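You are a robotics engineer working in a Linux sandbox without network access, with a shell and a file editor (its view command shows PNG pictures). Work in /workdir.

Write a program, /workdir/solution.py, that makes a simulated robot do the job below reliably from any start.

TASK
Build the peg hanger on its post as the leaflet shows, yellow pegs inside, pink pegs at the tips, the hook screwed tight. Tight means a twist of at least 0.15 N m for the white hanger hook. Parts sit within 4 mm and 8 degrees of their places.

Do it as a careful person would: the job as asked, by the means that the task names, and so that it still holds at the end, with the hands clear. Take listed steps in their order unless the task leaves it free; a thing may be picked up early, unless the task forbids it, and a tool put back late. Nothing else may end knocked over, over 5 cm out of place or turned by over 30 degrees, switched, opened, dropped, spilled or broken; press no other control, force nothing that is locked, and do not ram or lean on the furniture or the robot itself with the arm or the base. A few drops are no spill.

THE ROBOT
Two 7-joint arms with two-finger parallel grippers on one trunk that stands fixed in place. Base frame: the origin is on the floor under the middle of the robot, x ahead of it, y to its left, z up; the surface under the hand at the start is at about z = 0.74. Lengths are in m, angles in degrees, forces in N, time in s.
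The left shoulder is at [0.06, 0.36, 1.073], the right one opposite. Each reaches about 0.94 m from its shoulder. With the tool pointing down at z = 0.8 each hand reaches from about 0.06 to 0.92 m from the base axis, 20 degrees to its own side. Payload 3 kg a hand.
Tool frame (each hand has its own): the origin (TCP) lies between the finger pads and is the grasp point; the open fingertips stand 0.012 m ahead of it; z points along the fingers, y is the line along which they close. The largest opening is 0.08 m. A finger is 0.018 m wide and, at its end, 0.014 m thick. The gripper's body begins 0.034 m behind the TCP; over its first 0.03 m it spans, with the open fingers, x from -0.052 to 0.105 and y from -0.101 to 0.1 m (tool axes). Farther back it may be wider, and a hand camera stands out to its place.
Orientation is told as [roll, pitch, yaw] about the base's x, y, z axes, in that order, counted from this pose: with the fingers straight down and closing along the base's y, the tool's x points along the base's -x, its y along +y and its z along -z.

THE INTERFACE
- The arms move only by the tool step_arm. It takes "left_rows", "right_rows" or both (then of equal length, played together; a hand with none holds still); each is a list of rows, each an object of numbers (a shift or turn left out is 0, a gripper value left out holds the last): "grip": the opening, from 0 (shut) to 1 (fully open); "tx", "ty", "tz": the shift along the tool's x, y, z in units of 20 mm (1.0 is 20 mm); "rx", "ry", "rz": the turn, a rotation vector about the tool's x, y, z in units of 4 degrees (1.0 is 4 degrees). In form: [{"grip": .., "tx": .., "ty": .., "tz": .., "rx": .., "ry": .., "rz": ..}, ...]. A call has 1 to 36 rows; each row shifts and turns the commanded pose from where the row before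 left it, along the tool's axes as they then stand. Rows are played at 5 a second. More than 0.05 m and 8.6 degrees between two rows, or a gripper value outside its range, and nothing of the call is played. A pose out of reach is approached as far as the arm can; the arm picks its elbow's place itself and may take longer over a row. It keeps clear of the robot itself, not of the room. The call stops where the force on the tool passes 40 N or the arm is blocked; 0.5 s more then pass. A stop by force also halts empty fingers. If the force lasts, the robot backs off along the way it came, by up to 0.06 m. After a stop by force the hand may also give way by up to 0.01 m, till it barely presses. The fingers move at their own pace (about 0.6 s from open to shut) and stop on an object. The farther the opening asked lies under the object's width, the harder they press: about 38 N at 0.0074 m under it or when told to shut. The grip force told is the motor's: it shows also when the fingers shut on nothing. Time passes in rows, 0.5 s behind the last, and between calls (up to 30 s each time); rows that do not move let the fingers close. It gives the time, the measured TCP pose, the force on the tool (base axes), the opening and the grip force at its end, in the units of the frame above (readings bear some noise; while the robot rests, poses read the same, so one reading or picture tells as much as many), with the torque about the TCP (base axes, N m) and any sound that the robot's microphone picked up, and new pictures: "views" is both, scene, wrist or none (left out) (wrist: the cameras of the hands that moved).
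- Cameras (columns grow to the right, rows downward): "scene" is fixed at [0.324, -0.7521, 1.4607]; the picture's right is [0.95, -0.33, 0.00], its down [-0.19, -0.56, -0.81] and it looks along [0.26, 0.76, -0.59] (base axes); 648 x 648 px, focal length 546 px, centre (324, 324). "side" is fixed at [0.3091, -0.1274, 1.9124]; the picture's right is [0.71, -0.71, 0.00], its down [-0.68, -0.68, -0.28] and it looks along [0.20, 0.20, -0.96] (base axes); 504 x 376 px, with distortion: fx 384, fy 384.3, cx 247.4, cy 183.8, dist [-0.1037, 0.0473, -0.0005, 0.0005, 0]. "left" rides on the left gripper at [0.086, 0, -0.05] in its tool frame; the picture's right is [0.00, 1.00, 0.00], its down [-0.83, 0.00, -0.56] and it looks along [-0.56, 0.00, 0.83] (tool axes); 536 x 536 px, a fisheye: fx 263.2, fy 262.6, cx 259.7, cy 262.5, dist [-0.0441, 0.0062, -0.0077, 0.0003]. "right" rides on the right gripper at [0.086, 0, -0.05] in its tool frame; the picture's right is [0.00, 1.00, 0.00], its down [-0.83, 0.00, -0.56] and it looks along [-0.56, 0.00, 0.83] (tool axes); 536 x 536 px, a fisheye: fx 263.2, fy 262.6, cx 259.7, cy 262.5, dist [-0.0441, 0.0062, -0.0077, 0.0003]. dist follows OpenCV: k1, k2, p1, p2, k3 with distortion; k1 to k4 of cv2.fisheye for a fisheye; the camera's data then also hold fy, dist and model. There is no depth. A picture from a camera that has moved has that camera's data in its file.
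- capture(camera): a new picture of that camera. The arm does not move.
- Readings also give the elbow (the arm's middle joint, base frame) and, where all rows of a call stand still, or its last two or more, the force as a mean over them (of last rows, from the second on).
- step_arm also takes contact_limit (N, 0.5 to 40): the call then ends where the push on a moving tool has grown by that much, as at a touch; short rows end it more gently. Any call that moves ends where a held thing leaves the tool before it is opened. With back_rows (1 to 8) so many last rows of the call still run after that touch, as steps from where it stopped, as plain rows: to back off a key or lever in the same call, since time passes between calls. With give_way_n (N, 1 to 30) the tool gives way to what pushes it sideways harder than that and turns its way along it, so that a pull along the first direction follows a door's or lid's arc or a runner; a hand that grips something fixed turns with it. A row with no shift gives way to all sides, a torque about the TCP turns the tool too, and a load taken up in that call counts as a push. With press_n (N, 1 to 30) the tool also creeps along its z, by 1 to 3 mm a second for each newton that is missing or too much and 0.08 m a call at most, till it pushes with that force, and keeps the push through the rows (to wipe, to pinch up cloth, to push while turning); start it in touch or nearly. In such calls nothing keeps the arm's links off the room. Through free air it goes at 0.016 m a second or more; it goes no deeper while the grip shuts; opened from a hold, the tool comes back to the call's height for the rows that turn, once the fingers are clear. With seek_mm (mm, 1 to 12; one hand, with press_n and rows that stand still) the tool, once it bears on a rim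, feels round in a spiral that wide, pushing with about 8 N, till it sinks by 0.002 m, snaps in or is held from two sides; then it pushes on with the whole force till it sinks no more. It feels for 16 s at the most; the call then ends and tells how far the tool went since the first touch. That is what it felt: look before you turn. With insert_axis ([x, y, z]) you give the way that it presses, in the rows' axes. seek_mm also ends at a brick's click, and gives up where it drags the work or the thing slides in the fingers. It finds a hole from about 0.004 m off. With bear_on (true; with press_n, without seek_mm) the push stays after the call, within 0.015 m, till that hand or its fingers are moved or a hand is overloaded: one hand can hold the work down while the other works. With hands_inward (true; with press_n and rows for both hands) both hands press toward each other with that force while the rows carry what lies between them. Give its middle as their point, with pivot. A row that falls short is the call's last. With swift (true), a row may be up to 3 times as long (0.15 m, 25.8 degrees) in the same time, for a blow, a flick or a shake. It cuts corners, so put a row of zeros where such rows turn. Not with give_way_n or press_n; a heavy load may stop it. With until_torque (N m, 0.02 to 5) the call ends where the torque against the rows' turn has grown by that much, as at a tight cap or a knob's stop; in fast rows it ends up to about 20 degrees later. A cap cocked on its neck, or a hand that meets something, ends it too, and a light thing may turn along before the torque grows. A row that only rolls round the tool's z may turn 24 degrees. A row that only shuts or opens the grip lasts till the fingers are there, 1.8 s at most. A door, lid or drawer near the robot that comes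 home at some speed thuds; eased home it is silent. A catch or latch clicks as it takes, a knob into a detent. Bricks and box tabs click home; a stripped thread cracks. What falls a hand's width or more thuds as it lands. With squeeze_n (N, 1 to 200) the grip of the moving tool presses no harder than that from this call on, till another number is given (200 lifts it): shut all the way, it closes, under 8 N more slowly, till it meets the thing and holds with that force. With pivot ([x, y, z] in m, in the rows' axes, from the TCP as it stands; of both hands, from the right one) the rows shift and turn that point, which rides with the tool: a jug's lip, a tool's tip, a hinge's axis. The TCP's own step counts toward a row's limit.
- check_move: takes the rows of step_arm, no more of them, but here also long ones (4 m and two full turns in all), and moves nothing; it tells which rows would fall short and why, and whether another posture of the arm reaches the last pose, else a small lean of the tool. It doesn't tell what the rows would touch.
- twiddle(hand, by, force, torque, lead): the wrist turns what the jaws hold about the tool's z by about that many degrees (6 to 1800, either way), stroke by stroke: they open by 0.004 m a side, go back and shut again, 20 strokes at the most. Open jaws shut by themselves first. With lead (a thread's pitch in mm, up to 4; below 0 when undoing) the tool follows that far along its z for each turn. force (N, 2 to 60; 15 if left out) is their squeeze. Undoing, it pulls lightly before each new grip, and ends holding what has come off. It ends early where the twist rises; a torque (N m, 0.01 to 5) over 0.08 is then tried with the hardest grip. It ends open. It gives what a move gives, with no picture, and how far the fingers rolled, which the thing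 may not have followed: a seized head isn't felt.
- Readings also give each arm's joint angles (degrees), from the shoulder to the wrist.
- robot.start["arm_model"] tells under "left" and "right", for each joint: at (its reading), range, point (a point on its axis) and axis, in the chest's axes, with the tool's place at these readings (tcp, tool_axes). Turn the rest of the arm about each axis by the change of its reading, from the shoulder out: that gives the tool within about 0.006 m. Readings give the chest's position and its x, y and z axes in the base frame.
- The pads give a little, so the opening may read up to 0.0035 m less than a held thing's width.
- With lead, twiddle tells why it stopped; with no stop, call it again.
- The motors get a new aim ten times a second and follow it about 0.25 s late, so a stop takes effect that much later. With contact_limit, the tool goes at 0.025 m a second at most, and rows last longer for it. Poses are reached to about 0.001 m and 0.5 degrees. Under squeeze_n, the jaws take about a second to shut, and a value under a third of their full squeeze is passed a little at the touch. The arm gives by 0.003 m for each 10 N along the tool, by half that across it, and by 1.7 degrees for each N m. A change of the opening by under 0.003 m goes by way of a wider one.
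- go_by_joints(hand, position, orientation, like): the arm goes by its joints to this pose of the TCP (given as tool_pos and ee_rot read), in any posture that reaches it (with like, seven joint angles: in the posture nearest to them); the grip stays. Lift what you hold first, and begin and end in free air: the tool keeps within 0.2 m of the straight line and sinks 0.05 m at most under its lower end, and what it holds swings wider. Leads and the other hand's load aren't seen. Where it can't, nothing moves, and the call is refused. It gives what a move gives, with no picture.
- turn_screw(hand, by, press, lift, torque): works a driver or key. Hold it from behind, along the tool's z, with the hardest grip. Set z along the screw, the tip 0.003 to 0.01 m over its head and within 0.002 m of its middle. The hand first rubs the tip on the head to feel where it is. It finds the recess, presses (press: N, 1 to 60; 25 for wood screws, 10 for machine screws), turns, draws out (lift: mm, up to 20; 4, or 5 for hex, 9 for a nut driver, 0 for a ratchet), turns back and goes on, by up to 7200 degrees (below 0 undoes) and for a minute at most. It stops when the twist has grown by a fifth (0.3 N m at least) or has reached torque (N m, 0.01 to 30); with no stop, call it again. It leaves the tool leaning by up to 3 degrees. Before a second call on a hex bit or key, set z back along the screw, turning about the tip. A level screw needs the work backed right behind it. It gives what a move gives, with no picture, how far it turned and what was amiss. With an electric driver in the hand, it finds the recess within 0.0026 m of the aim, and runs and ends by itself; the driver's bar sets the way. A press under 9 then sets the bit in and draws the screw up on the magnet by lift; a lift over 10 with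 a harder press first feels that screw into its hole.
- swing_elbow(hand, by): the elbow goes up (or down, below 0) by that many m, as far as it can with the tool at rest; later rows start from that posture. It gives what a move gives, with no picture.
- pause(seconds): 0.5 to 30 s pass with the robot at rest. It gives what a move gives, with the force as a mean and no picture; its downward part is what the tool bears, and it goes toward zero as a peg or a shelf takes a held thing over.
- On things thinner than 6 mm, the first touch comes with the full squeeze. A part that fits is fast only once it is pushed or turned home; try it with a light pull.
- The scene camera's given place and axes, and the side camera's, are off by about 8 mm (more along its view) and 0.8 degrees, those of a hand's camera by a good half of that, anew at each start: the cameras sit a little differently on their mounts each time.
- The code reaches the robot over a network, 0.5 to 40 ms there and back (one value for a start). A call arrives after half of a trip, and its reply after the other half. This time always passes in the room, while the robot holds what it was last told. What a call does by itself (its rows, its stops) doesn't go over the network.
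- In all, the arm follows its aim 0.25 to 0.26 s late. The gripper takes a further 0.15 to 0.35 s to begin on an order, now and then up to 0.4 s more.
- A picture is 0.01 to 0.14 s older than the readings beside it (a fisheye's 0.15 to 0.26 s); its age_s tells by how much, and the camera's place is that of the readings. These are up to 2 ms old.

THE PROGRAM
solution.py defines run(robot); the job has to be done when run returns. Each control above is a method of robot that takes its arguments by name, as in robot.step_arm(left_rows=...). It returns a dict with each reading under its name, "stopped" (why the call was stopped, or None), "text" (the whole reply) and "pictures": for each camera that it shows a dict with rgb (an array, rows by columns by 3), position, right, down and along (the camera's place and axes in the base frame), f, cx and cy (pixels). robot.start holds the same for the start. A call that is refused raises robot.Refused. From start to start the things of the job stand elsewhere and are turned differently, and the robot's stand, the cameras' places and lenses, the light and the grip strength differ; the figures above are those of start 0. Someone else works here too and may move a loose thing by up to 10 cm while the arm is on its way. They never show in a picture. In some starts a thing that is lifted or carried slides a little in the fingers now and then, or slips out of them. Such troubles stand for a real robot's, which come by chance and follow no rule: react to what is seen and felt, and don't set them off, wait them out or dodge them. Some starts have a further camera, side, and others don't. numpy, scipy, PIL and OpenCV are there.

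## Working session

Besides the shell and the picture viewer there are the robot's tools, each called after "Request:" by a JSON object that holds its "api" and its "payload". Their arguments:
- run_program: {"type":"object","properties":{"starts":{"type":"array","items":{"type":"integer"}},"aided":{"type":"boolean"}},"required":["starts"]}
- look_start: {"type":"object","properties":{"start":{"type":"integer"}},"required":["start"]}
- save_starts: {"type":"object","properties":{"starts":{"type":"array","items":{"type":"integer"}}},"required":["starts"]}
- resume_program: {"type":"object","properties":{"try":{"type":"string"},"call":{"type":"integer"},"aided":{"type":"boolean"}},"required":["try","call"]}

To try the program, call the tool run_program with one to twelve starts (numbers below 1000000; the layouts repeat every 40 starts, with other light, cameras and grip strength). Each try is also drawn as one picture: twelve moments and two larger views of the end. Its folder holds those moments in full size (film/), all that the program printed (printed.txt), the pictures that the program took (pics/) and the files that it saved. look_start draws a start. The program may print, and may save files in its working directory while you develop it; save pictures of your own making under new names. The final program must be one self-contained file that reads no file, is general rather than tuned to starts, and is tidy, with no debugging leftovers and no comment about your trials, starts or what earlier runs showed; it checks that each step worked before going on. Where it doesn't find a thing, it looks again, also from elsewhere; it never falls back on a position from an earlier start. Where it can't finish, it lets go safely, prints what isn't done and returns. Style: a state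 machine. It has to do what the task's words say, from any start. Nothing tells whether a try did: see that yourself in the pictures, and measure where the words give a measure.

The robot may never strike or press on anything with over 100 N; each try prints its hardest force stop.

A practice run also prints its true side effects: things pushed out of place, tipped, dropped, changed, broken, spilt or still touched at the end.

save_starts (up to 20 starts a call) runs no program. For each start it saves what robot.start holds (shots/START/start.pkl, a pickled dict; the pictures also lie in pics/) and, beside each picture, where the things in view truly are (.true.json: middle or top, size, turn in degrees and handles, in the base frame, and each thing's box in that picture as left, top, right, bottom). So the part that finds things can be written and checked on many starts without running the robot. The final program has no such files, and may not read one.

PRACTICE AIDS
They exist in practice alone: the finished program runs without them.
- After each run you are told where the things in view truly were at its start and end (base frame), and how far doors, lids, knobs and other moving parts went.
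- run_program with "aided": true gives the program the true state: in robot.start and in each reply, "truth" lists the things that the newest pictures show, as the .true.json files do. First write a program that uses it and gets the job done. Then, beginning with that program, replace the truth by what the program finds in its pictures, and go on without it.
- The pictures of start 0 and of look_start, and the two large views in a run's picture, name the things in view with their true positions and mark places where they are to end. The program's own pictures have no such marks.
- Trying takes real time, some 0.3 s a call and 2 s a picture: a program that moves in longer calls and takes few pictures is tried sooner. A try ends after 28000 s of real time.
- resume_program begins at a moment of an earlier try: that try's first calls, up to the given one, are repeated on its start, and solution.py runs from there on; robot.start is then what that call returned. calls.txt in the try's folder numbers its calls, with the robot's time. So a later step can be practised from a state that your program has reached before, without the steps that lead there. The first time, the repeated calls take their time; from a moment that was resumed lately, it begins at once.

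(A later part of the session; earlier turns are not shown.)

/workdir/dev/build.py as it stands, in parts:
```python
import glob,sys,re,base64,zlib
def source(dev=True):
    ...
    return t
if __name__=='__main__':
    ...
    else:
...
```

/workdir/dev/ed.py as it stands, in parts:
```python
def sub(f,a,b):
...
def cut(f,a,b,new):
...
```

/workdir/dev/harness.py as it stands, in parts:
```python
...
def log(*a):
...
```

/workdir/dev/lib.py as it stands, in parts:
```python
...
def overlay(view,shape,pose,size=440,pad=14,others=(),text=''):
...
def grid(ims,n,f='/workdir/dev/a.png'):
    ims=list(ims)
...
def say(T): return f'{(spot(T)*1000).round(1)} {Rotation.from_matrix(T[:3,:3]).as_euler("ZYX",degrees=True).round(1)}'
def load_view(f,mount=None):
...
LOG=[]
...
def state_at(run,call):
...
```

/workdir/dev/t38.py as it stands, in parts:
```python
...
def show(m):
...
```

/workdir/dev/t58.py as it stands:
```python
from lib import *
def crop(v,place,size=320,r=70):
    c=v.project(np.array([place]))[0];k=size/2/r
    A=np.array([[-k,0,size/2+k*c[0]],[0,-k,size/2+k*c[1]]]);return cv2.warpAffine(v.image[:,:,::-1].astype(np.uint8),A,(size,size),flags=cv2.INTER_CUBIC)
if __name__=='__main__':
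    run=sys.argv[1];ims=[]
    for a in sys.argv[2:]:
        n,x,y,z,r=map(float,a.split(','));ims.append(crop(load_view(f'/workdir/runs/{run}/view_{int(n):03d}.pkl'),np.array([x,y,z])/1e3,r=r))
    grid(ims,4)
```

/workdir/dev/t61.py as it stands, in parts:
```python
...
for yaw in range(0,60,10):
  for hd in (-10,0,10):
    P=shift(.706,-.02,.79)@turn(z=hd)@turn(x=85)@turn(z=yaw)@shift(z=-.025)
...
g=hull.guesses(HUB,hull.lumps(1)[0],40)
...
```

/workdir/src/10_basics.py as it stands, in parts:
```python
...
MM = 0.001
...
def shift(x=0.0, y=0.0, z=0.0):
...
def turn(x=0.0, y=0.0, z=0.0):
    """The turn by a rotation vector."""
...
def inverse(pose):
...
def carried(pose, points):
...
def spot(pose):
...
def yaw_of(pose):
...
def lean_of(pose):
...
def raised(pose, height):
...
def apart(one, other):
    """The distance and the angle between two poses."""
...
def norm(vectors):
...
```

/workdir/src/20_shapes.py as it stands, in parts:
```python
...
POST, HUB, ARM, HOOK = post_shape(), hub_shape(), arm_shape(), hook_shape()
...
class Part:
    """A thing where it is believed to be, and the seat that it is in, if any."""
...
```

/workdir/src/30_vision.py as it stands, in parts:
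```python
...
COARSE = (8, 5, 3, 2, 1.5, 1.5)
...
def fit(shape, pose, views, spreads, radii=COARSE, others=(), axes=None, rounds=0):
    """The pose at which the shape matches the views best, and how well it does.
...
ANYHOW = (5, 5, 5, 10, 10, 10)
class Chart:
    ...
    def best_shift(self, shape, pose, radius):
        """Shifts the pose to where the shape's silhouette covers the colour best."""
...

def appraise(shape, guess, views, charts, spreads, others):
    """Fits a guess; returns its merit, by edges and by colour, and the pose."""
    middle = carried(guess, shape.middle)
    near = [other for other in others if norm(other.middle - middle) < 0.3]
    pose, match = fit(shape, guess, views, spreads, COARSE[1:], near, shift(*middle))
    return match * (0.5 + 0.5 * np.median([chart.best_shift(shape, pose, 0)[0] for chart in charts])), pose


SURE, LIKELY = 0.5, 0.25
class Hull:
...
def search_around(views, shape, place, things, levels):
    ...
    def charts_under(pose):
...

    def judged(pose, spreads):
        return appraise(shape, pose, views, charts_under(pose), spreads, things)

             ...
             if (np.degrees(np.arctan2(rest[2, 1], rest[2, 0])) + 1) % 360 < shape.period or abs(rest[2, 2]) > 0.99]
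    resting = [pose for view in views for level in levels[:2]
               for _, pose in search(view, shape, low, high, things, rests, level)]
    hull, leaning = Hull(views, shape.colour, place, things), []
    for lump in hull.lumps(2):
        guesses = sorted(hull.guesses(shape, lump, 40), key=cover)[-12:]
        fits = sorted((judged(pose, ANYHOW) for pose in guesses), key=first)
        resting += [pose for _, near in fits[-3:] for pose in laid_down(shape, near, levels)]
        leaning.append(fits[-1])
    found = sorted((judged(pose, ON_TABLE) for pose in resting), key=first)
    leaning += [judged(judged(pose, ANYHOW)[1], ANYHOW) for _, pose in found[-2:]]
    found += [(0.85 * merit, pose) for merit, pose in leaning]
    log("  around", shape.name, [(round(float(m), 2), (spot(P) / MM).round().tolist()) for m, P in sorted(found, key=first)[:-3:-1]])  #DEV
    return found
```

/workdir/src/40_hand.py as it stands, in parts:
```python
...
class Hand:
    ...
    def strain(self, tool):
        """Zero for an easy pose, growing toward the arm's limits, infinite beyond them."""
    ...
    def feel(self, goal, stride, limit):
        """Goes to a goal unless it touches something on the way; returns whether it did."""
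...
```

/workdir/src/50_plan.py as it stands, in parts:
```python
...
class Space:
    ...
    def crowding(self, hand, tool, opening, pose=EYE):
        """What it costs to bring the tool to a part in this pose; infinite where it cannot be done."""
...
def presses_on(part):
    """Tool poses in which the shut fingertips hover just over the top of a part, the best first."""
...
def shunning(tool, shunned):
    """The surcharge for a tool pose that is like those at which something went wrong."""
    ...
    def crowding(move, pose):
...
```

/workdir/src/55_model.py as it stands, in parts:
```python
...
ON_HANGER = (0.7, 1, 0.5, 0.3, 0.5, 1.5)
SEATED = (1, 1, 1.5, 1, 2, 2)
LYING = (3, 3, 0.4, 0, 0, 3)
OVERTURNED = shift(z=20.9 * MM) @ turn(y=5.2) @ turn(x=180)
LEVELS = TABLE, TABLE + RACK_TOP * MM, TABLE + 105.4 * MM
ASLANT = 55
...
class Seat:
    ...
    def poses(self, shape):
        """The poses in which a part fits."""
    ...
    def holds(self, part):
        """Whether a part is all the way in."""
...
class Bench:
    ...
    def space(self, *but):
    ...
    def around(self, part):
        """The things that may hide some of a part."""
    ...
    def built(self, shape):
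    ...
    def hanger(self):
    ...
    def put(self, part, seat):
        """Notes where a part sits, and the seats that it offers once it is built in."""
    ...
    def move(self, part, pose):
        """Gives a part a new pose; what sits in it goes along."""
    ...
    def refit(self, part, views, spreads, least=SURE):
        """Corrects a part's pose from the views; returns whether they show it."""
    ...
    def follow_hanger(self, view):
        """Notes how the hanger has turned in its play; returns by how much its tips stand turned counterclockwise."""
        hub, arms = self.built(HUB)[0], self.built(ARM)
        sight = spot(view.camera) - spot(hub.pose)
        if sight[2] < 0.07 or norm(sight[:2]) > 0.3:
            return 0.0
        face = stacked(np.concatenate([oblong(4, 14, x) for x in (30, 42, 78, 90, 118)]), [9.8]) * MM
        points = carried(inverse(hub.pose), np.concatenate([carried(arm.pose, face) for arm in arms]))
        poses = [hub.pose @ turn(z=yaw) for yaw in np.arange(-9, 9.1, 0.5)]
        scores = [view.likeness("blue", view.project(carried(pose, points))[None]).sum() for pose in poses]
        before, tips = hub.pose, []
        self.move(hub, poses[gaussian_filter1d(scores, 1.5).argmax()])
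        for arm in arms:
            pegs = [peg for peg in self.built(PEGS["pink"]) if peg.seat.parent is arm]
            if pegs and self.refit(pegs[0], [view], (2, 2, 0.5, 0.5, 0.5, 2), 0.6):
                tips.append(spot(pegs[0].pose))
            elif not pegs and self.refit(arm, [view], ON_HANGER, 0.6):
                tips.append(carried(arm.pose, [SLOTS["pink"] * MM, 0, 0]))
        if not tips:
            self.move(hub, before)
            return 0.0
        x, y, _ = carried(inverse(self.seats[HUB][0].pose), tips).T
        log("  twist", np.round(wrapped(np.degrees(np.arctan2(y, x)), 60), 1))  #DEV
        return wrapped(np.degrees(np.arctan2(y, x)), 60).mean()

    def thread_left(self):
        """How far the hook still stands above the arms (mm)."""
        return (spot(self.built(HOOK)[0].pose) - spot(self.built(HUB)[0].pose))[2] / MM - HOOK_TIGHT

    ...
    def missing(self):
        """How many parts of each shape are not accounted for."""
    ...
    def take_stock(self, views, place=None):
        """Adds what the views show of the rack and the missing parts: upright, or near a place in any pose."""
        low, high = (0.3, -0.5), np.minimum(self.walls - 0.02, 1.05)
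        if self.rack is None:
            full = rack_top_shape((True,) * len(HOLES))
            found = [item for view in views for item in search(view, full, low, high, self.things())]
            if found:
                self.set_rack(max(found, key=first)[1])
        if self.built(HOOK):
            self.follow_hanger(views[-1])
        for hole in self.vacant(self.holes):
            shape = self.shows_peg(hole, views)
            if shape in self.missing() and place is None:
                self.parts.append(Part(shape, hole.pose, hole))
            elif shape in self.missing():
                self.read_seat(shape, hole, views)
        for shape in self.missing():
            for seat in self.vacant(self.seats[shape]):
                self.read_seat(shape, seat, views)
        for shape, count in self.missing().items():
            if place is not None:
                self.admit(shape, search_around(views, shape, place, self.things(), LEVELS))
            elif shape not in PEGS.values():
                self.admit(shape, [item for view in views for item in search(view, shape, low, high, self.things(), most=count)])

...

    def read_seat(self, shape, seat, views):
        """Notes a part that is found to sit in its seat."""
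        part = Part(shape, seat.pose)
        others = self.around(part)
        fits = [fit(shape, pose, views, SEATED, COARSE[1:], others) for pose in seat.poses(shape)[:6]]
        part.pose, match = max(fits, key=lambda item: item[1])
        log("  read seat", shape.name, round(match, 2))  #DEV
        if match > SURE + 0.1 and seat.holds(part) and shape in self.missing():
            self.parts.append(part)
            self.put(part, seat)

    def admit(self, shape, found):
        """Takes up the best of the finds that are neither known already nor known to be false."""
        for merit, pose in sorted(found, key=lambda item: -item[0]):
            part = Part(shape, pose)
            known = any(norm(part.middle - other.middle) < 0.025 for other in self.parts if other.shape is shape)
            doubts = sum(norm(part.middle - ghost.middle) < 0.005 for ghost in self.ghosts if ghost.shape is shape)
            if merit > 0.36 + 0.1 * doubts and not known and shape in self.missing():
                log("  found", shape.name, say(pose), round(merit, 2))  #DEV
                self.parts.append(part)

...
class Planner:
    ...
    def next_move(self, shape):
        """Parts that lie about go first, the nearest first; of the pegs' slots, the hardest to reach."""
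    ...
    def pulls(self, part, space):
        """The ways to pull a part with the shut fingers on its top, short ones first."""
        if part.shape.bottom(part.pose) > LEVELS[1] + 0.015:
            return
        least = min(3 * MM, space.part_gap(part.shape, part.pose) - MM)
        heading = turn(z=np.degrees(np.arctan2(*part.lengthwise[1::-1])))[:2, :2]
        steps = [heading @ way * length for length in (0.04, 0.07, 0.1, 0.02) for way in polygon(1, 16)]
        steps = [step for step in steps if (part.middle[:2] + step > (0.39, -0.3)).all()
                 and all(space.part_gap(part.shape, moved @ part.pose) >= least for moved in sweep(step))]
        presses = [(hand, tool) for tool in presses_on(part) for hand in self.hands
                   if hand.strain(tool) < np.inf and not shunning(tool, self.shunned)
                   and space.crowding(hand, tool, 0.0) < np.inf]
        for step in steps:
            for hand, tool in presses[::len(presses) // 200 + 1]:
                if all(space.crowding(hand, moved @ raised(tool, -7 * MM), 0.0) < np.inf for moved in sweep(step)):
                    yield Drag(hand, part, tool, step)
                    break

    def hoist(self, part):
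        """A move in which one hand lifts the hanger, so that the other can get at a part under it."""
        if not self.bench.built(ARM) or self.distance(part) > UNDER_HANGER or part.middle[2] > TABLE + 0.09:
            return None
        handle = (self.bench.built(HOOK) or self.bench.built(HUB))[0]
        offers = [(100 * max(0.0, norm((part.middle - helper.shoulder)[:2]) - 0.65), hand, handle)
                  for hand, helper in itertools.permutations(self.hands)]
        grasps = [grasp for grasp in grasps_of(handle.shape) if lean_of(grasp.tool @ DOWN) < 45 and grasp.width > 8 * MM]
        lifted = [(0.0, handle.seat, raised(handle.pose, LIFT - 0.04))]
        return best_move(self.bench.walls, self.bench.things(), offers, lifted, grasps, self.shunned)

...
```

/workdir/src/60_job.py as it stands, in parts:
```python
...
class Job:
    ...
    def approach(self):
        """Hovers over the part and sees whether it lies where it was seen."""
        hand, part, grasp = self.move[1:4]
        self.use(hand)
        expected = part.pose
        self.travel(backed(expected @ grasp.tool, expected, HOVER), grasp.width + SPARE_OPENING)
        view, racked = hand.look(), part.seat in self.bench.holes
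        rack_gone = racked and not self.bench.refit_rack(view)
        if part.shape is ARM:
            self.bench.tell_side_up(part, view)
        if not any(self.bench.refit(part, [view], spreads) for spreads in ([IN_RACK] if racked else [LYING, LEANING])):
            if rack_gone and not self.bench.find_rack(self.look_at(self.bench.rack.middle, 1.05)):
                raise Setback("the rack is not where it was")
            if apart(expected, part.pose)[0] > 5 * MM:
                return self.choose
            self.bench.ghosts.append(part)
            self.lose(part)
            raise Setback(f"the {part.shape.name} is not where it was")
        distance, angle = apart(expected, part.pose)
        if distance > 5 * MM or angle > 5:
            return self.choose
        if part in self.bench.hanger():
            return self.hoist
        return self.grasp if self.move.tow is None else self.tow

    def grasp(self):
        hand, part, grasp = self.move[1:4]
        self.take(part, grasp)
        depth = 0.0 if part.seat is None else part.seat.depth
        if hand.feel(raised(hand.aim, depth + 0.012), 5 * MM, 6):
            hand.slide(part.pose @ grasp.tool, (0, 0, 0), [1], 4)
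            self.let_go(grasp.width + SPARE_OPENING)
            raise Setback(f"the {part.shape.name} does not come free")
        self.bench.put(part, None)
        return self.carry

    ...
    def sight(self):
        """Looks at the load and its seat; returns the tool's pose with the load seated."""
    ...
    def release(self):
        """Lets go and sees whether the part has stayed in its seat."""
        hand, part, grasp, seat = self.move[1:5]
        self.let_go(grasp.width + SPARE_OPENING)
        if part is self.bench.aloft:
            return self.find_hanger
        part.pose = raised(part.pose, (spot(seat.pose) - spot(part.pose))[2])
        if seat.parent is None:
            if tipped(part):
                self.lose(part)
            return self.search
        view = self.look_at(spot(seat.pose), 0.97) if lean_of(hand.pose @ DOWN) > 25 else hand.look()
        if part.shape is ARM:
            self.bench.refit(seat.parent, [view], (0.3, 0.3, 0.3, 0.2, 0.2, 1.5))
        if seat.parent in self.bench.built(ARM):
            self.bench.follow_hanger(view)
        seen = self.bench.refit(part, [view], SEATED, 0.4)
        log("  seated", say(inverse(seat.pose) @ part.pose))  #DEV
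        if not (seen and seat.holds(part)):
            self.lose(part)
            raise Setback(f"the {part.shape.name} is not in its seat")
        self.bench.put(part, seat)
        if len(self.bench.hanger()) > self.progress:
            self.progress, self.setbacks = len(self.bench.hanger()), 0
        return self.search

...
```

View /workdir/dev/a.png

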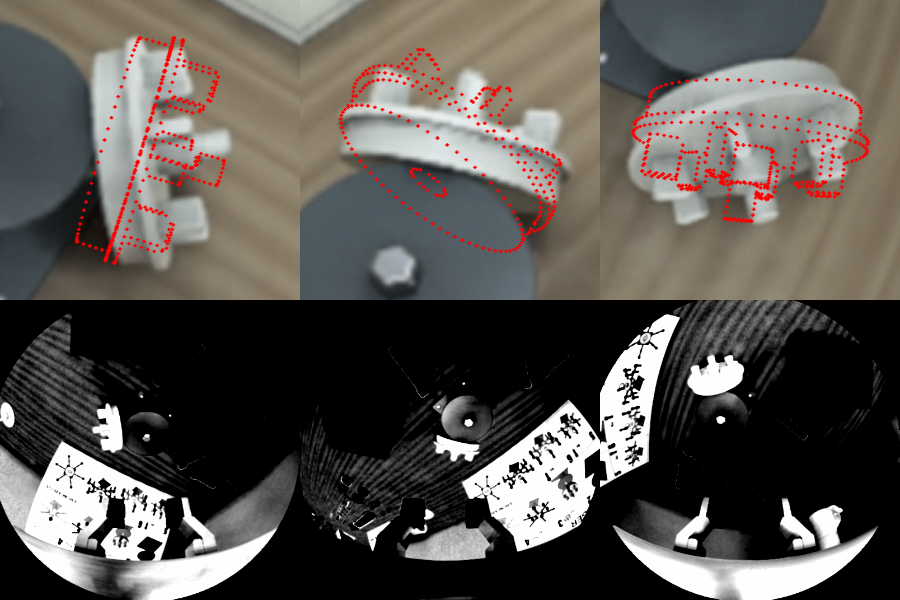

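```bash
cd /workdir/dev; export OMP_NUM_THREADS=1 OPENBLAS_NUM_THREADS=1; sed -i 's/for hd in (-10,0,10)/for hd in (25,35,45)/' t61.py; cat >> t61.py <<'E'
def cover(pose): return sum(chart.best_shift(shape, pose, 0)[0] for chart in charts)
for x in g:
    ang=min(apart(x@turn(z=y),P)[1] for y in range(0,360,60))
    r=[round(float(appraise(HUB,x@turn(z=y),views,charts,ANYHOW,things)[0]),2) for y in (0,15,30,45)]
    print(round(ang),round(float(cover(x)),2),r)
E
time python t61.py
```

```text
post [660.1  49.7 740. ] [0. 0. 0.] places [array([0.65852051, 0.05146448]), (0.8, 0.05), (0.5, 0.05), (0.8, 0.35)]
[np.float64(0.21), np.float64(0.22), np.float64(0.23), np.float64(0.23), np.float64(0.24), np.float64(0.24), np.float64(0.24), np.float64(0.24), np.float64(0.25), np.float64(0.25), np.float64(0.25), np.float64(0.25), np.float64(0.26), np.float64(0.26), np.float64(0.26), np.float64(0.26), np.float64(0.28), np.float64(0.3)]
0.3037162009301817 [6.919e+02 6.000e-01 7.868e+02] [ 41.2 -44.1  80.3] 83.05215034078753 [np.float32(0.66007656), np.float32(0.50208676), np.float32(0.58512557)] 0.3895966029723992
lump 5606 [ 0.704 -0.009  0.791] [ 0.64652051 -0.05653552  0.742     ] [0.77052051 0.03946448 0.882     ]
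lump 110 [ 0.865 -0.156  0.879] [ 0.85052051 -0.16853552  0.87      ] [ 0.87452051 -0.13253552  0.882     ]
lump 16 [0.658 0.047 0.834] [0.65452051 0.03946448 0.83      ] [0.66252051 0.05146448 0.846     ]
true centre [ 0.70055586 -0.01171046  0.78849711]
[(9, 5), (160, 7), (170, 5), (19, 10), (25, 5), (142, 5)]
13 1.65 [0.27, 0.22, 0.25, 0.4]
160 1.45 [0.24, 0.24, 0.26, 0.24]
170 1.44 [0.25, 0.28, 0.25, 0.24]
26 0.91 [0.19, 0.16, 0.17, 0.19]
31 1.42 [0.23, 0.21, 0.27, 0.22]
143 1.38 [0.23, 0.22, 0.23, 0.24]
real	0m9.119s
user	0m8.857s
sys	0m0.250s
```

```bash
cd /workdir/dev; export OMP_NUM_THREADS=1 OPENBLAS_NUM_THREADS=1; cat >> t61.py <<'E'
m,P=appraise(HUB,g[0]@turn(z=45),views,charts,ANYHOW,things)
for _ in range(3):
    m,P=appraise(HUB,P,views,charts,ANYHOW,things);print(m,say(P),[round(float(c.best_shift(HUB,P,0)[0]),2) for c in charts])
pickle.dump(P,open('true123.pkl','wb'))
grid([overlay(v,HUB,P,400) for v in views],3)
for x in g:
    t=time.time();Q,mm=fit(HUB,x,views,ANYHOW,COARSE,things,shift(*carried(x,HUB.middle)),3)
    print(round(min(apart(x@turn(z=y),P)[1] for y in range(0,360,60))),round(mm,2),round(min(apart(Q@turn(z=y),P)[1] for y in range(0,360,60))),round(time.time()-t,1))
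E
time python t61.py | tail -9; cat ../src/20_shapes.py | grep -n -E "def |rests|period" 
```

```text
0.5444998801764795 [693.5  -0.  782.1] [159.8 -64.8 -35.5] [0.72, 0.57, 0.65]
0.5444998801764795 [693.5  -0.  782.1] [159.7 -64.8 -35.5] [0.72, 0.57, 0.65]
0.5437242393215272 [693.5  -0.  782.1] [159.8 -64.8 -35.5] [0.72, 0.57, 0.65]
11 0.66 0 1.5
174 0.36 169 1.6
176 0.4 180 1.8
27 0.29 32 2.0
23 0.66 0 6.0
156 0.39 165 3.8
8:    def __init__(self, name, colour, period=360, spacing=3.0):
9:        self.name, self.colour, self.period, self.spacing = name, colour, period, spacing
14:    def line(self, start, end, radius=0.0):
24:    def samples(self, points, ways, radius=0.0):
28:    def rim(self, outline, z):
32:    def solid(self, outline, bottom, top, at=EYE):
50:    def prism(self, outline, bottom, top):
57:    def cylinder(self, radius, bottom, top):
66:    def wire(self, path, radius):
73:    def add(self, other, at):
84:    def outline(self, eye):
95:    def hides(self, points, eye, skin=0.0):
111:    def centre(self):
117:    def rests(self):
118:        """Distinct poses in which the shape rests steadily on the plane z = 0, the lowest first."""
120:        heights, rests = -planes @ [*self.centre, 1], []
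123:            if steady and height < 0.045 and all(rest[2, :3] @ plane[:3] > -0.93 for rest in rests):
124:                rests.append(shift(z=-plane[3]) @ swing(plane[:3], [0, 0, -1]))
125:        return rests
128:    def middle(self):
132:    def foot(self):
136:    def bottom(self, pose):
139:    def boxes(self):
144:def polygon(radius, count):
149:def oblong(length, width, x=0.0, y=0.0):
153:def stacked(outline, levels):
157:def post_shape():
166:def spigot_shape():
173:def hub_shape():
186:def arm_shape():
198:def hook_shape():
208:def peg_shape(colour):
225:def rack_shape():
232:def rack_top_shape(filled):
244:def leaflet_shape():
271:    def __init__(self, shape, pose, seat=None):
275:    def middle(self):
279:    def lengthwise(self):
282:    def points(self):
285:    def hides(self, points, eye, skin):
real	0m26.066s
user	0m25.809s
sys	0m0.222s
```

View /workdir/dev/a.png

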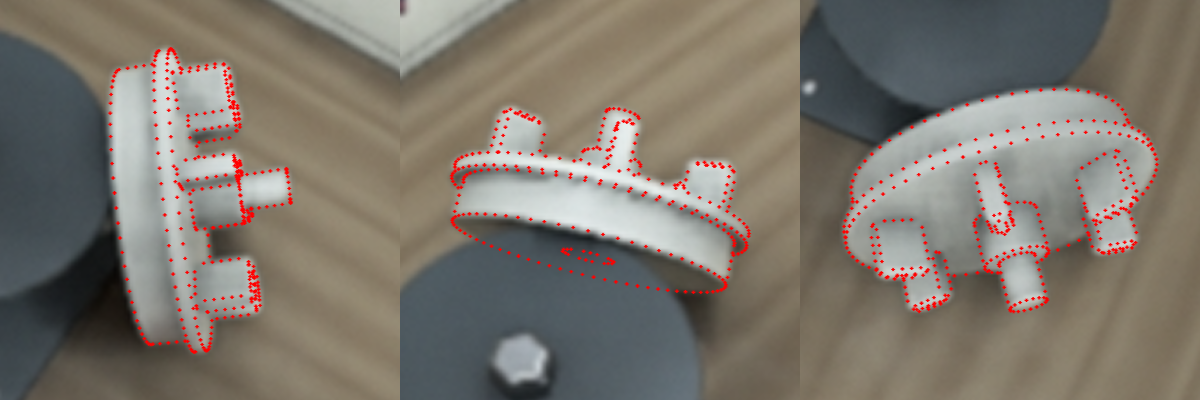

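```bash
cd /workdir; d=runs/032_start130; grep -E "DROP|SETBACK|around|  found|side up|\] move|\] drag|dragged|seated|inserted|read seat arm 0.[5-9]| hold " $d/log.txt | sed -E 's/\[ *[0-9.]+ (c[0-9]+) (v[0-9]+)\]/\1 \2/; s/ +/ /g' | awk '{n=substr($1,2)+0} n>=80' | cut -c1-165 | head -70
```

```text
c80 v18 side up [np.float64(0.85), np.float64(0.52)]
c80 v18 refit arm [673.2 160.3 739.8] [34.1 0. 0. ] moved [0.4 0.1] match 0.85
c88 v18 DROP arm [690.7 68. 871.8] [30.4 0. 0. ] row 5 of 6 r 61
c90 v18 SETBACK carry the arm slipped out
c100 v21 read seat arm 0.51
c100 v21 around arm [(0.4, [692.0, 68.0, 865.0]), (0.4, [692.0, 68.0, 865.0])]
c100 v21 found arm [692.3 68.4 865.4] [ 29.9 8.2 -179.3] 0.4
c100 v21 move left arm [540.4 139. 740. ] [62.9 0. 0. ] -> [628.7 31.5 835.7] [-149.6 0. 0. ] cost 1.9 grasp [70. 0. 13.5] [ -0. 0. 180.]
c103 v22 side up [np.float64(0.95), np.float64(0.56)]
c103 v22 refit arm [540.2 138.8 740. ] [62.7 0. 0. ] moved [0.3 0.2] match 0.95
c111 v23 hold [ 0. 0.2 -0.2 0.1 -0.2 0.1] 0.77
c120 v23 inserted to 0.3
c124 v24 refit hub [660. 49.5 818. ] [-1.503e+02 1.000e-01 -1.000e-01] moved [0.4 0.7] match 0.74
c124 v24 refit arm [629.2 31.4 837. ] [-149.7 2.6 0. ] moved [1.4 2.4] match 0.89
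c124 v24 seated [-0.3 0.5 1.1] [0.5 2.5 0.1]
c124 v24 move left arm [429.5 123.3 740. ] [103.4 0. 0. ] -> [628.9 67.7 836. ] [149.7 0. 0. ] cost 1.8 grasp [25. 0. 13.5] [ -0. 0. 180.]
c127 v25 side up [np.float64(0.88), np.float64(0.56)]
c127 v25 refit arm [428.9 123.3 739.8] [103.3 0. 0. ] moved [0.6 0.1] match 0.88
c138 v26 hold [-0.1 0.3 -0.6 -0.2 -0.3 -0.1] 0.66
c144 v26 inserted to 0.3
c148 v27 refit hub [660.1 49.6 818. ] [-1.505e+02 1.000e-01 -1.000e-01] moved [0.1 0.3] match 0.69
c148 v27 refit arm [629.2 67.6 836.5] [149.9 2.4 -0.2] moved [0.5 2.4] match 0.89
c148 v27 seated [-0.3 0.2 0.5] [ 0.4 2.4 -0.2]
c148 v27 move left arm [458.3 307.7 740. ] [34.9 0. 0. ] -> [659.7 13.6 835.9] [-90.5 0. 0. ] cost 2.3 grasp [25. 0. 13.5] [180. 0. 180.]
c151 v28 side up [np.float64(0.92), np.float64(0.56)]
c151 v28 refit arm [457.6 308.1 740.1] [34.8 0. 0. ] moved [0.9 0.1] match 0.92
c157 v28 DROP arm [506.4 225.4 876.9] [-1.9 0. 0.2] row 7 of 21 r 217
c159 v28 SETBACK carry the arm slipped out
c169 v31 around arm [(0.78, [506.0, 227.0, 740.0]), (0.78, [506.0, 227.0, 740.0])]
c169 v31 found arm [505.6 226.9 740. ] [-0.9 0. 0. ] 0.78
c169 v31 move left arm [505.6 226.9 740. ] [-0.9 0. 0. ] -> [659.7 13.6 835.9] [-90.5 0. 0. ] cost 3.9 grasp [112. 0. 13.5] [180. 0. 180.]
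c172 v32 side up [np.float64(0.76), np.float64(0.55)]
c172 v32 refit arm [505.1 227.1 739.9] [-1.1 0. 0. ] moved [0.6 0.2] match 0.76
c183 v33 hold [-0.8 0.1 0. -0.2 -0.4 0.6] 0.62
c192 v33 inserted to -0.7
c196 v34 refit hub [660.1 49.8 817.9] [-150.9 0. -0. ] moved [0.2 0.3] match 0.86
c196 v34 refit arm [659.4 14.4 836.1] [-91.1 1.8 -0. ] moved [0.4 2.1] match 0.8
c196 v34 seated [-0.6 -0.2 0.2] [-0.2 1.8 -0. ]
c196 v34 move left arm [662.1 383.5 740. ] [110.1 0. 0. ] -> [660.6 85.8 836. ] [89.1 0. 0. ] cost 3.2 grasp [25. 0. 13.5] [ -0. 0. 180.]
c199 v35 side up [np.float64(0.83), np.float64(0.54)]
c199 v35 refit arm [661.4 383.8 739.9] [110. 0. 0.] moved [0.8 0. ] match 0.83
c207 v36 hold [ 0.2 0.2 -0.1 -0.1 -0. -0. ] 0.76
c217 v36 inserted to 1.6
c221 v37 refit hub [660. 49.8 817.9] [-1.508e+02 1.000e-01 -0.000e+00] moved [0.1 0.1] match 0.64
c221 v37 refit arm [657.5 85.5 836.4] [93.7 2.3 0.3] moved [0.8 1.5] match 0.86
c221 v37 seated [-0.3 3. 0.5] [4.5 2.3 0.4]
c221 v37 SETBACK release the arm is not in its seat
c230 v40 around arm [(0.35, [649.0, 86.0, 848.0]), (0.33, [649.0, 85.0, 853.0])]
c239 v43 around arm [(0.36, [779.0, 138.0, 821.0]), (0.34, [782.0, 141.0, 828.0])]
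c248 v46 read seat arm 0.5
c248 v46 around arm [(0.28, [641.0, 101.0, 853.0]), (0.25, [698.0, 98.0, 803.0])]
c257 v49 around arm [(0.27, [793.0, 103.0, 826.0]), (0.26, [643.0, 137.0, 794.0])]
c257 v49 drag left [972.2 375.1 740. ] [-166.8 0. 0. ] tool [883. 354.6 767.7] [145.1 26.4 180. ] [0.021 0.034]
c260 v50 refit arm [971.6 375.4 740. ] [-167.1 0. 0. ] moved [0.6 0.2] match 0.88
c266 v50 dragged [903.5 389.8 765. ] [ 145.3 26.3 -179.9] [-0.7 -1.59 4.02]
c276 v53 around arm [(0.8, [993.0, 406.0, 740.0]), (0.8, [993.0, 406.0, 740.0])]
c276 v53 found arm [992.6 405.7 740. ] [-168.3 0. 0. ] 0.8
c285 v56 around arm [(0.22, [633.0, 176.0, 819.0]), (0.21, [656.0, 205.0, 854.0])]
c294 v59 around arm [(0.4, [651.0, 196.0, 843.0]), (0.28, [697.0, 83.0, 811.0])]
c294 v59 found arm [650.7 196.3 843.3] [-86.9 0.2 171.1] 0.4
c294 v59 move right arm [650.7 196.3 843.3] [-86.9 0.2 171.1] -> [500. 290. 750.4] [180. -90. 0.] cost 11.8 grasp [88. -0. -5.7] [ 0. -15. -0.]
c298 v60 side up [np.float64(0.47), np.float64(0.37)]
c298 v60 refit arm [650.3 194.5 843.2] [-86.4 0.2 171.1] moved [1.8 0.5] match 0.48
c298 v60 refit arm [650.3 194.6 842.4] [-86.3 -1.3 168.6] moved [1.9 3. ] match 0.57
c310 v60 SETBACK grasp the arm does not come free
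c310 v60 move right arm [650.6 195. 844.2] [-86.2 -1.2 168.6] -> [500. 290. 750.4] [180. -90. 0.] cost 14.0 grasp [88. -0. -5.7] [ 0. -15. -0.]
c313 v61 side up [np.float64(0.39), np.float64(0.36)]
c313 v61 refit arm [649.5 191.7 844. ] [-85.9 -1.2 168.6] moved [3.5 0.3] match 0.4
c313 v61 refit arm [648.6 196.4 842.6] [-85.6 -2.4 176.2] moved [2.9 7.7] match 0.65
c313 v61 move right arm [648.6 196.4 842.6] [-85.6 -2.4 176.2] -> [500. 290. 750.4] [180. -90. 0.] cost 12.0 grasp [88. -0. -5.7] [ 0. -15. -0.]
```

```bash
cd /workdir/dev; export OMP_NUM_THREADS=1 OPENBLAS_NUM_THREADS=1; d=../runs/032_start130; grep -E "  found arm" $d/log.txt | head -8 | cut -c1-100;  python t58.py 032_start130 19,720,85,850,110 20,720,85,850,110 21,720,85,850,110 24,700,75,850,130 37,690,75,850,150 38,690,75,850,130 39,690,75,850,130 40,690,75,850,130
```

```text
[  75.8 c53 v14]   found arm [972.2 375.1 740. ] [-166.8    0.     0. ] 0.85
[  75.8 c53 v14]   found arm [458.3 307.7 740. ] [34.9  0.   0. ] 0.78
[  75.8 c53 v14]   found arm [673.6 160.2 740. ] [34.  0.  0.] 0.78
[  75.8 c53 v14]   found arm [540.4 139.  740. ] [62.9  0.   0. ] 0.78
[  75.8 c53 v14]   found arm [662.1 383.5 740. ] [110.1   0.    0. ] 0.77
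[  75.8 c53 v14]   found arm [429.5 123.3 740. ] [103.4   0.    0. ] 0.75
[ 164.2 c100 v21]   found arm [692.3  68.4 865.4] [  29.9    8.2 -179.3] 0.4
[ 277.5 c169 v31]   found arm [505.6 226.9 740. ] [-0.9  0.   0. ] 0.78
```

View /workdir/dev/a.png

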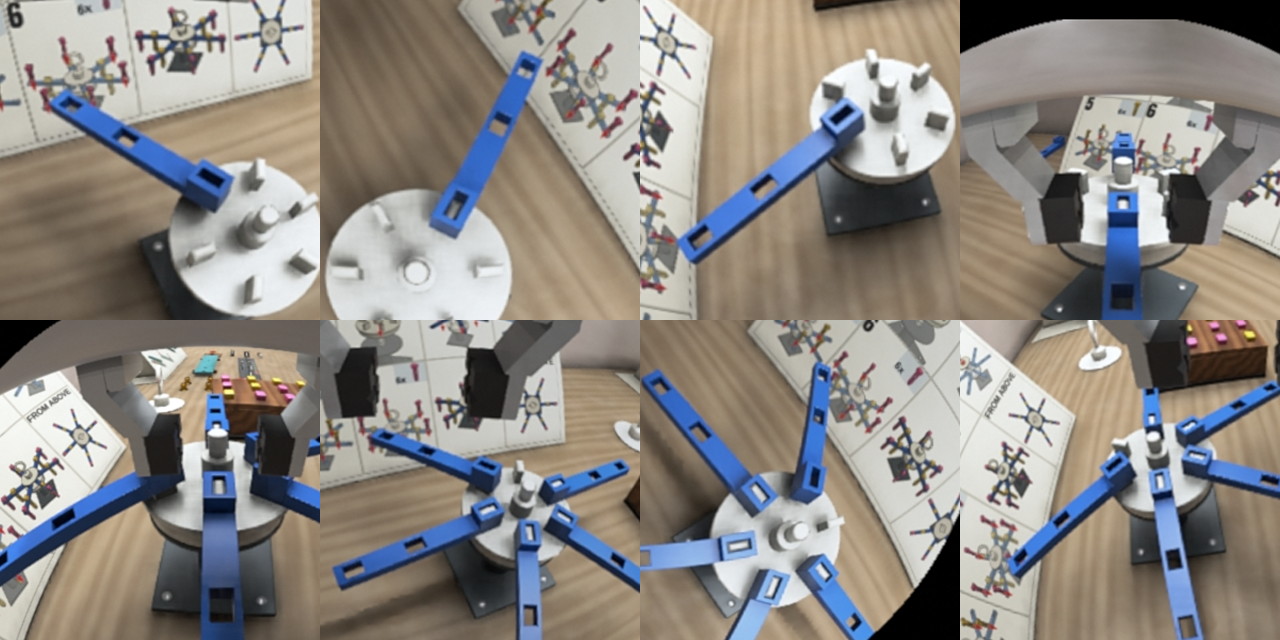

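```bash
cd /workdir; cp -r src src_bak_0940; cat dev/ed.py; cat > /tmp/e1.py <<'E'
from ed import *
# searching: thorough fits for leaning parts
sub('30_vision','''def appraise(shape, guess, views, charts, spreads, others):''','''def appraise(shape, guess, views, charts, spreads, others, rounds=0):''')
sub('30_vision','''fit(shape, guess, views, spreads, COARSE[1:], near, shift(*middle))''','''fit(shape, guess, views, spreads, COARSE[not rounds:], near, shift(*middle), rounds)''')
sub('30_vision','''    def judged(pose, spreads):
        return appraise(shape, pose, views, charts_under(pose), spreads, things)''','''    def judged(pose, spreads, rounds=0):
        return appraise(shape, pose, views, charts_under(pose), spreads, things, rounds)''')
sub('30_vision','''        leaning.append(fits[-1])
''','''        leaning += fits[-3:]
''')
sub('30_vision','''    found += [(0.85 * merit, pose) for merit, pose in leaning]
''','''    if max(found + leaning, key=first, default=[0.0])[0] < SURE:
        leaning += [judged(pose, ANYHOW, 3) for _, pose in sorted(leaning, key=first)[-4:]]
    found += [(0.85 * merit, pose) for merit, pose in leaning]
''')
# parts stuck part of the way into a seat
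sub('55_model','''SEATED = (1, 1, 1.5, 1, 2, 2)
''','''SEATED = (1, 1, 1.5, 1, 2, 2)
STUCK = (1, 1, 3, 2, 4, 2)
ON_SPIGOT = (0.3, 0.3, 0.3, 0.2, 0.2, 2)
''')
cut('55_model','    def read_seat(','    def admit(','''    def read_seat(self, shape, seat, views):
        """Notes a part that is found to sit in its seat, or to be stuck on its way in."""
        part = Part(shape, seat.pose)
        others = self.around(part)
        fits = [fit(shape, raised(pose, rise), views, STUCK if rise else SEATED, COARSE[1:], others)
                for pose in seat.poses(shape)[:6] for rise in np.arange(0, min(seat.depth, 0.015), 0.005)]
        part.pose, match = max(fits, key=lambda item: item[1])
        log("  read seat", shape.name, round(match, 2), say(inverse(seat.pose) @ part.pose))  #DEV
        if match > SURE + 0.1 and shape in self.missing() and not self.knows(part):
            self.parts.append(part)
            self.put(part, seat if seat.holds(part) else None)

    def knows(self, part):
        return any(norm(part.middle - other.middle) < 0.015 for other in self.parts if other.shape is part.shape)

''')
E
PYTHONPATH=dev python /tmp/e1.py; grep -n "HOLES =" -A2 src/20_shapes.py; grep -n "PEG_DEPTH =\|SLOTS =\|SPIGOT_HEIGHT =" src/*.py; sed -n '173,243p' src/20_shapes.py
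```

```text
def sub(f,a,b):
    f='/workdir/src/'+f.replace('.py','')+'.py' if '/' not in f else f
    t=open(f).read(); assert t.count(a)==1,(f,a,t.count(a)); open(f,'w').write(t.replace(a,b))
def cut(f,a,b,new):
    f='/workdir/src/'+f.replace('.py','')+'.py' if '/' not in f else f
    t=open(f).read(); i=t.index(a); j=t.index(b,i) if b else len(t); open(f,'w').write(t[:i]+new+t[j:])
261:HOLES = [shift(x * 46.1 * MM, y * 50 * MM, RACK_TOP * MM) @ turn(z=90)
262-         for x in (-1.5, -0.5, 0.5, 1.5) for y in (-1, 0, 1)]
263-POST, HUB, ARM, HOOK = post_shape(), hub_shape(), arm_shape(), hook_shape()
src/20_shapes.py:256:SLOTS = {"yellow": 60.1, "pink": 108.2}
src/20_shapes.py:258:PEG_DEPTH = 58.0
src/20_shapes.py:260:SPIGOT_HEIGHT = 10.4
def hub_shape():
    shape = Shape("hub", "white", 60)
    shape.cylinder(46, 0, 14)
    shape.cylinder(50, 14, 18)
    shape.cylinder(10, 18, 34)
    shape.cylinder(5.7, 34, 50)
    shape.rim(polygon(9.75, 6)[:, ::-1], 0)
    for angle in range(0, 360, 60):
        shape.prism(oblong(14, 6, 36) @ turn(z=angle)[:2, :2].T, 18, 34.6)
        shape.rim(oblong(11, 3, 36) @ turn(z=angle)[:2, :2].T, 36)
    return shape


def arm_shape():
    """The origin is under the socket; x runs to the tip."""
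    shape = Shape("arm", "blue", spacing=2.0)
    shape.prism(oblong(21, 16, 0.1), 0, 20)
    shape.prism(oblong(111.4, 16, 66.3), 0, 9.8)
    for z in (0, 20):
        shape.rim(oblong(14.5, 6.5), z)
    for x, z in itertools.product(SLOTS.values(), (0, 9.8)):
        shape.rim(oblong(14.8, 9.7, x), z)
    return shape


def hook_shape():
    shape = Shape("hook", "white")
    shape.cylinder(45, 0, 4.4)
    shape.cylinder(15, 4.4, 24.3)
    arc = np.radians(np.linspace(-15, 235, 21))
    shape.wire(np.c_[20.7 * np.cos(arc), RING + 20.7 * np.sin(arc)], 4.35)
    shape.wire([[0, 24.3], [0, 38]], 4.35)
    return shape


def peg_shape(colour):
    """The origin is under the head; the shank, with its window and its pivot, points down."""
    shape = Shape(colour + " peg", colour, 180, 1.5)
    shape.prism(oblong(20.2, 14), 0.4, 9.6)
    shape.solid(oblong(12.6, 8.5), -47, 0.4)
    shape.solid(oblong(8.4, 8.5), -PEG_DEPTH, -47)
    shape.rim(oblong(8.4, 8.5), -PEG_DEPTH)
    flank = (6.9, 0), (6.9, -14.3), (6.33, -33.6), (6.55, -46.8), (4.2, -PEG_DEPTH)
    for (side, y), ((x0, z0), (x1, z1)) in itertools.product(oblong(2, 8.5), zip(flank, flank[1:])):
        shape.line([side * x0, y, z0], [side * x1, y, z1])
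    for y in (-4.25, 4.25):
        shape.line([-3.8, y, -14.3], [3.8, y, -14.3])
        for x, z in polygon(1, 8):
            shape.samples(np.array([[2.55 * x, y, 2.55 * z - 33.6]]), np.array([[-z, 0, x]]))
    return shape


def rack_shape():
    shape = Shape("rack", None, 180, 6.0)
    shape.solid(oblong(184, 150), 0, RACK_TOP)
    return shape


@functools.cache
def rack_top_shape(filled):
    """The rack's top, with peg heads in the holes that are filled."""
    shape = Shape("rack's top", "yellow or pink", 180 if all(filled) else 360, 6.0)
    shape.rim(oblong(184, 150), RACK_TOP)
    for hole, full in zip(HOLES, filled):
        if full:
            shape.prism(oblong(14, 20.2, *spot(hole)[:2] / MM), RACK_TOP + 0.4, RACK_TOP + 9.6)
        else:
            shape.rim(oblong(9.7, 14.8, *spot(hole)[:2] / MM), RACK_TOP)
    return shape
```

```bash
cd /workdir; cat > /tmp/e2.py <<'E'
from ed import *
cut('55_model','    def read_seat(','    def admit(','''    def read_seat(self, shape, seat, views):
        """Notes a part that is found to sit in its seat, or to be stuck on its way in."""
        part = Part(shape, seat.pose)
        others = self.around(part)
        fits = [fit(shape, raised(pose, rise), views, STUCK if rise else SEATED, COARSE[1:], others)
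                for pose in seat.poses(shape)[:6] for rise in np.arange(0, min(seat.depth, 0.015), 0.005)]
        part.pose, match = max(fits, key=lambda item: item[1] + 0.03 * seat.holds(Part(shape, item[0])))
        log("  read seat", shape.name, round(match, 2), say(inverse(seat.pose) @ part.pose))  #DEV
        if match > SURE + 0.1 and self.lacks(part):
            self.parts.append(part)
            self.put(part, seat if seat.holds(part) else None)

    def lacks(self, part):
        """Whether a find may be one of the missing parts."""
        return part.shape in self.missing() and all(norm(part.middle - other.middle) > 0.025
                                                    for other in self.parts if other.shape is part.shape)

    def engagement(self, part):
        """How far a part has to rise to be sure to be out of any seat."""
        return max((seat.depth for seat in self.seats[part.shape] + self.holes
                    if norm(spot(seat.pose) - spot(part.pose)) < 0.02 and lean_of(part.pose) < 20), default=0.0)

''')
sub('55_model','''            known = any(norm(part.middle - other.middle) < 0.025 for other in self.parts if other.shape is shape)
''','')
sub('55_model','if merit > 0.36 + 0.1 * doubts and not known and shape in self.missing():','if merit > 0.36 + 0.1 * doubts and self.lacks(part):')
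sub('60_job','''        depth = 0.0 if part.seat is None else part.seat.depth
        if hand.feel(raised(hand.aim, depth + 0.012), 5 * MM, 6):''','''        if hand.feel(raised(hand.aim, self.bench.engagement(part) + 0.012), 5 * MM, 6):''')
# the hub turns in its play
sub('55_model','''        if self.built(HOOK):
            self.follow_hanger(views[-1])
''','''        if self.built(HUB):
            self.follow_hanger(views[-1])
''')
sub('55_model','''        if sight[2] < 0.07 or norm(sight[:2]) > 0.3:
            return 0.0
''','''        if sight[2] < 0.07 or norm(sight[:2]) > 0.3:
            return 0.0
        if not arms:
            self.refit(hub, [view], ON_SPIGOT)
            return 0.0
''')
sub('55_model','''    def thread_left(self):''','''    def follow_arm(self, arm, seat, view):
        """Notes how the hub has turned while an arm was put on."""
        twist = yaw_of(inverse(seat.pose) @ arm.pose)
        if 1.5 < abs(twist) < 10:
            self.move(seat.parent, seat.parent.pose @ turn(z=twist))
        self.refit(seat.parent, [view], ON_SPIGOT)

    def thread_left(self):''')
sub('60_job','''        if part.shape is ARM:
            self.bench.refit(seat.parent, [view], (0.3, 0.3, 0.3, 0.2, 0.2, 1.5))
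        if seat.parent in self.bench.built(ARM):
            self.bench.follow_hanger(view)
        seen = self.bench.refit(part, [view], SEATED, 0.4)
''','''        if seat.parent in self.bench.built(ARM):
            self.bench.follow_hanger(view)
        seen = self.bench.refit(part, [view], SEATED, 0.4)
        if seen and part.shape is ARM:
            self.bench.follow_arm(part, seat, view)
''')
sub('55_model','ON_SPIGOT = (0.3, 0.3, 0.3, 0.2, 0.2, 2)','ON_SPIGOT = (0.3, 0.3, 0.3, 0.2, 0.2, 1.5)')
# which hand lifts the hanger
sub('55_model','''        presses = [(hand, tool) for tool in presses_on(part) for hand in self.hands
                   if hand.strain(tool) < np.inf and not shunning(tool, self.shunned)
                   and space.crowding(hand, tool, 0.0) < np.inf]
''','''        presses = self.presses(part, space)
''')
sub('55_model','''    def hoist(self, part):''','''    def presses(self, part, space):
        """The hands and tool poses with which the shut fingers get onto a part."""
        return [(hand, tool) for tool in presses_on(part) for hand in self.hands
                if hand.strain(tool) < np.inf and not shunning(tool, self.shunned)
                and space.crowding(hand, tool, 0.0) < np.inf]

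    def hoist(self, part):''')
sub('55_model','''        offers = [(100 * max(0.0, norm((part.middle - helper.shoulder)[:2]) - 0.65), hand, handle)
                  for hand, helper in itertools.permutations(self.hands)]
''','''        helpers = [hand for hand, _ in self.presses(part, self.bench.space(part, *self.bench.hanger()))]
        offers = [(-5 * np.log(helpers.count(helper)), hand, handle)
                  for hand, helper in itertools.permutations(self.hands) if helper in helpers]
''')
E
PYTHONPATH=dev python /tmp/e2.py; cd dev; export OMP_NUM_THREADS=1 OPENBLAS_NUM_THREADS=1; cat > t62.py <<'E'
from t38 import *
def stock(run,call,vs):
    run='/workdir/runs/'+run;j=state_at(run,call);b=j.bench;LOG.clear();t=time.time()
    views=[load_view(f'{run}/view_{n:03d}.pkl') for n in vs]
    b.take_stock(views,np.array(j.places[0]))
    for l in LOG:
        if l[0].strip() in('found','around') or (l[0].strip()=='read seat' and l[2]>0.4): print(*l)
    print('missing',{s.name:c for s,c in b.missing().items()},f'{time.time()-t:.0f}s')
    return j
if __name__=='__main__':
    j=stock('032_start130',91,(19,20,21));print(show(j.planner.next_move(ARM)))
    j=stock('032_start130',221,(38,39,40))
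    j=stock('032_start123',78,(20,21,22));print(show(j.planner.next_move(HUB)))
E
time python t62.py; python t38.py 032_start122:1010
```

```text
  read seat arm 0.93 [-0.2  0.2  9.6] [0.  6.4 0.5]
missing {} 1s
move left cost 0.4 grasp lean 0 w16 tool lean 6 -> hub[690.6  67.5 836. ] [29.9  0.   0. ]
  read seat arm 0.8 [-0.5  0.4  9.4] [ 1.3  5.9 -0.8]
  read seat arm 0.91 [-0.4  0.8  0.8] [ 1.1  2.3 -0.6]
missing {} 1s
  around hub [(0.49, [693.0, -0.0, 782.0]), (0.28, [709.0, -26.0, 793.0])]
  found hub [693.5  -0.  782.1] [ 50.8 -41.8  62.3] 0.49
missing {} 22s
move right cost 2.1 grasp lean 20 w11 tool lean 51 -> post[660.1  49.7 817.6] [90.  0.  0.]
032_start122:1010 pink peg post [659.9  49.8 740. ] [ 0.  0. -0.] rack [ 625.8 -284.3  739.3] [0.8 0.  0. ] ['[726.5  50.1 747. ] [-170.7    0.    87.3]']
    hoist left by hook w9 lean 0 cost -26.1 68s
real	0m25.382s
user	0m25.135s
sys	0m0.228s
```

```bash
cd /workdir; cat > /tmp/e3.py <<'E'
from ed import *
cut('55_model','    def engagement(','    def admit(','''    def engagement(self, part):
        """How far a part has to rise to be sure to be out of any seat."""
        for seat in self.seats[part.shape] + self.holes:
            offset = spot(part.pose) - spot(seat.pose)
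            if seat is part.seat or norm(offset[:2]) < 6 * MM and 0 < offset[2] < seat.depth:
                return seat.depth
        return 0.0

''')
E
PYTHONPATH=dev python /tmp/e3.py; cat dev/x_stop.py dev/x_reset.py; ls runs/032_start130/state_00[89]* runs/032_start123/state_007*; python dev/build.py dev runs/032_start130/state_0090_recover.pkl dev/x_stop.py
```

```text
# stop a practice run as soon as one more part is built in
_release = Job.release
def release(self):
    before = sum(len(self.bench.built(s)) for s in STEPS)
    state = _release(self)
    if sum(len(self.bench.built(s)) for s in STEPS) > before and not self.bench.missing() and not any(p.seat is None and lean_of(p.pose) > 20 for p in self.bench.parts):
        print("stopped after recovery"); return None
    return state
Job.release = release

_resumed = resumed
def resumed(robot):
    job, name = _resumed(robot); job.setbacks = 0; job.planner.shunned = []
    return job, name
runs/032_start123/state_0075_carry.pkl
runs/032_start123/state_0077_recover.pkl
runs/032_start123/state_0078_search.pkl
runs/032_start130/state_0080_grasp.pkl
runs/032_start130/state_0088_carry.pkl
runs/032_start130/state_0090_recover.pkl
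runs/032_start130/state_0091_search.pkl
2541 lines
```

Request:
{"api": "resume_program", "payload": {"try": "032_start130", "call": 90}}

```text
start 130: the program ran to its end; ended at 196 s after 36 calls; force stops 0; side effects: none; picture: runs/033_start130/film.png
truly, at the start (base frame, m): white hanger hub middle [0.56, -0.077, 0.765], turned 44.0 degrees; blue hanger arm middle [0.504, 0.34, 0.75], turned 35.0 degrees; yellow hanger peg middle [0.518, -0.221, 0.778], turned -86.0 degrees; pink hanger peg middle [0.522, -0.271, 0.778], turned -86.0 degrees; blue hanger arm middle [0.642, 0.436, 0.75], turned 110.0 degrees; yellow hanger peg middle [0.572, -0.317, 0.778], turned -86.0 degrees; pink hanger peg middle [0.564, -0.217, 0.778], turned -86.0 degrees; blue hanger arm middle [0.416, 0.178, 0.75], turned 103.0 degrees; yellow hanger peg middle [0.526, -0.32, 0.778], turned -86.0 degrees; pink hanger peg middle [0.568, -0.267, 0.778], turned -86.0 degrees; blue hanger arm middle [0.719, 0.192, 0.75], turned 34.0 degrees; yellow hanger peg middle [0.614, -0.263, 0.778], turned -86.0 degrees; pink hanger peg middle [0.61, -0.214, 0.778], turned -86.0 degrees; blue hanger arm middle [0.565, 0.188, 0.75], turned 63.0 degrees; yellow hanger peg middle [0.618, -0.313, 0.778], turned -86.0 degrees; pink hanger peg middle [0.664, -0.31, 0.778], turned -86.0 degrees
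truly, at the end (base frame, m): white hanger hub middle [0.66, 0.05, 0.843], turned -150.0 degrees; blue hanger arm middle [0.504, 0.34, 0.75], turned 35.0 degrees; yellow hanger peg middle [0.518, -0.221, 0.778], turned -86.0 degrees; pink hanger peg middle [0.522, -0.271, 0.778], turned -86.0 degrees; blue hanger arm middle [0.642, 0.436, 0.75], turned 110.0 degrees; yellow hanger peg middle [0.572, -0.317, 0.778], turned -86.0 degrees; pink hanger peg middle [0.564, -0.217, 0.778], turned -86.0 degrees; blue hanger arm middle [0.416, 0.178, 0.75], turned 103.0 degrees; yellow hanger peg middle [0.526, -0.32, 0.778], turned -86.0 degrees; pink hanger peg middle [0.568, -0.267, 0.778], turned -86.0 degrees; blue hanger arm middle [0.739, 0.095, 0.844], turned 30.0 degrees; yellow hanger peg middle [0.614, -0.263, 0.778], turned -86.0 degrees; pink hanger peg middle [0.61, -0.214, 0.778], turned -86.0 degrees; blue hanger arm middle [0.565, 0.188, 0.75], turned 63.0 degrees; yellow hanger peg middle [0.618, -0.313, 0.778], turned -86.0 degrees; pink hanger peg middle [0.664, -0.31, 0.778], turned -86.0 degrees
stopped after recovery
```

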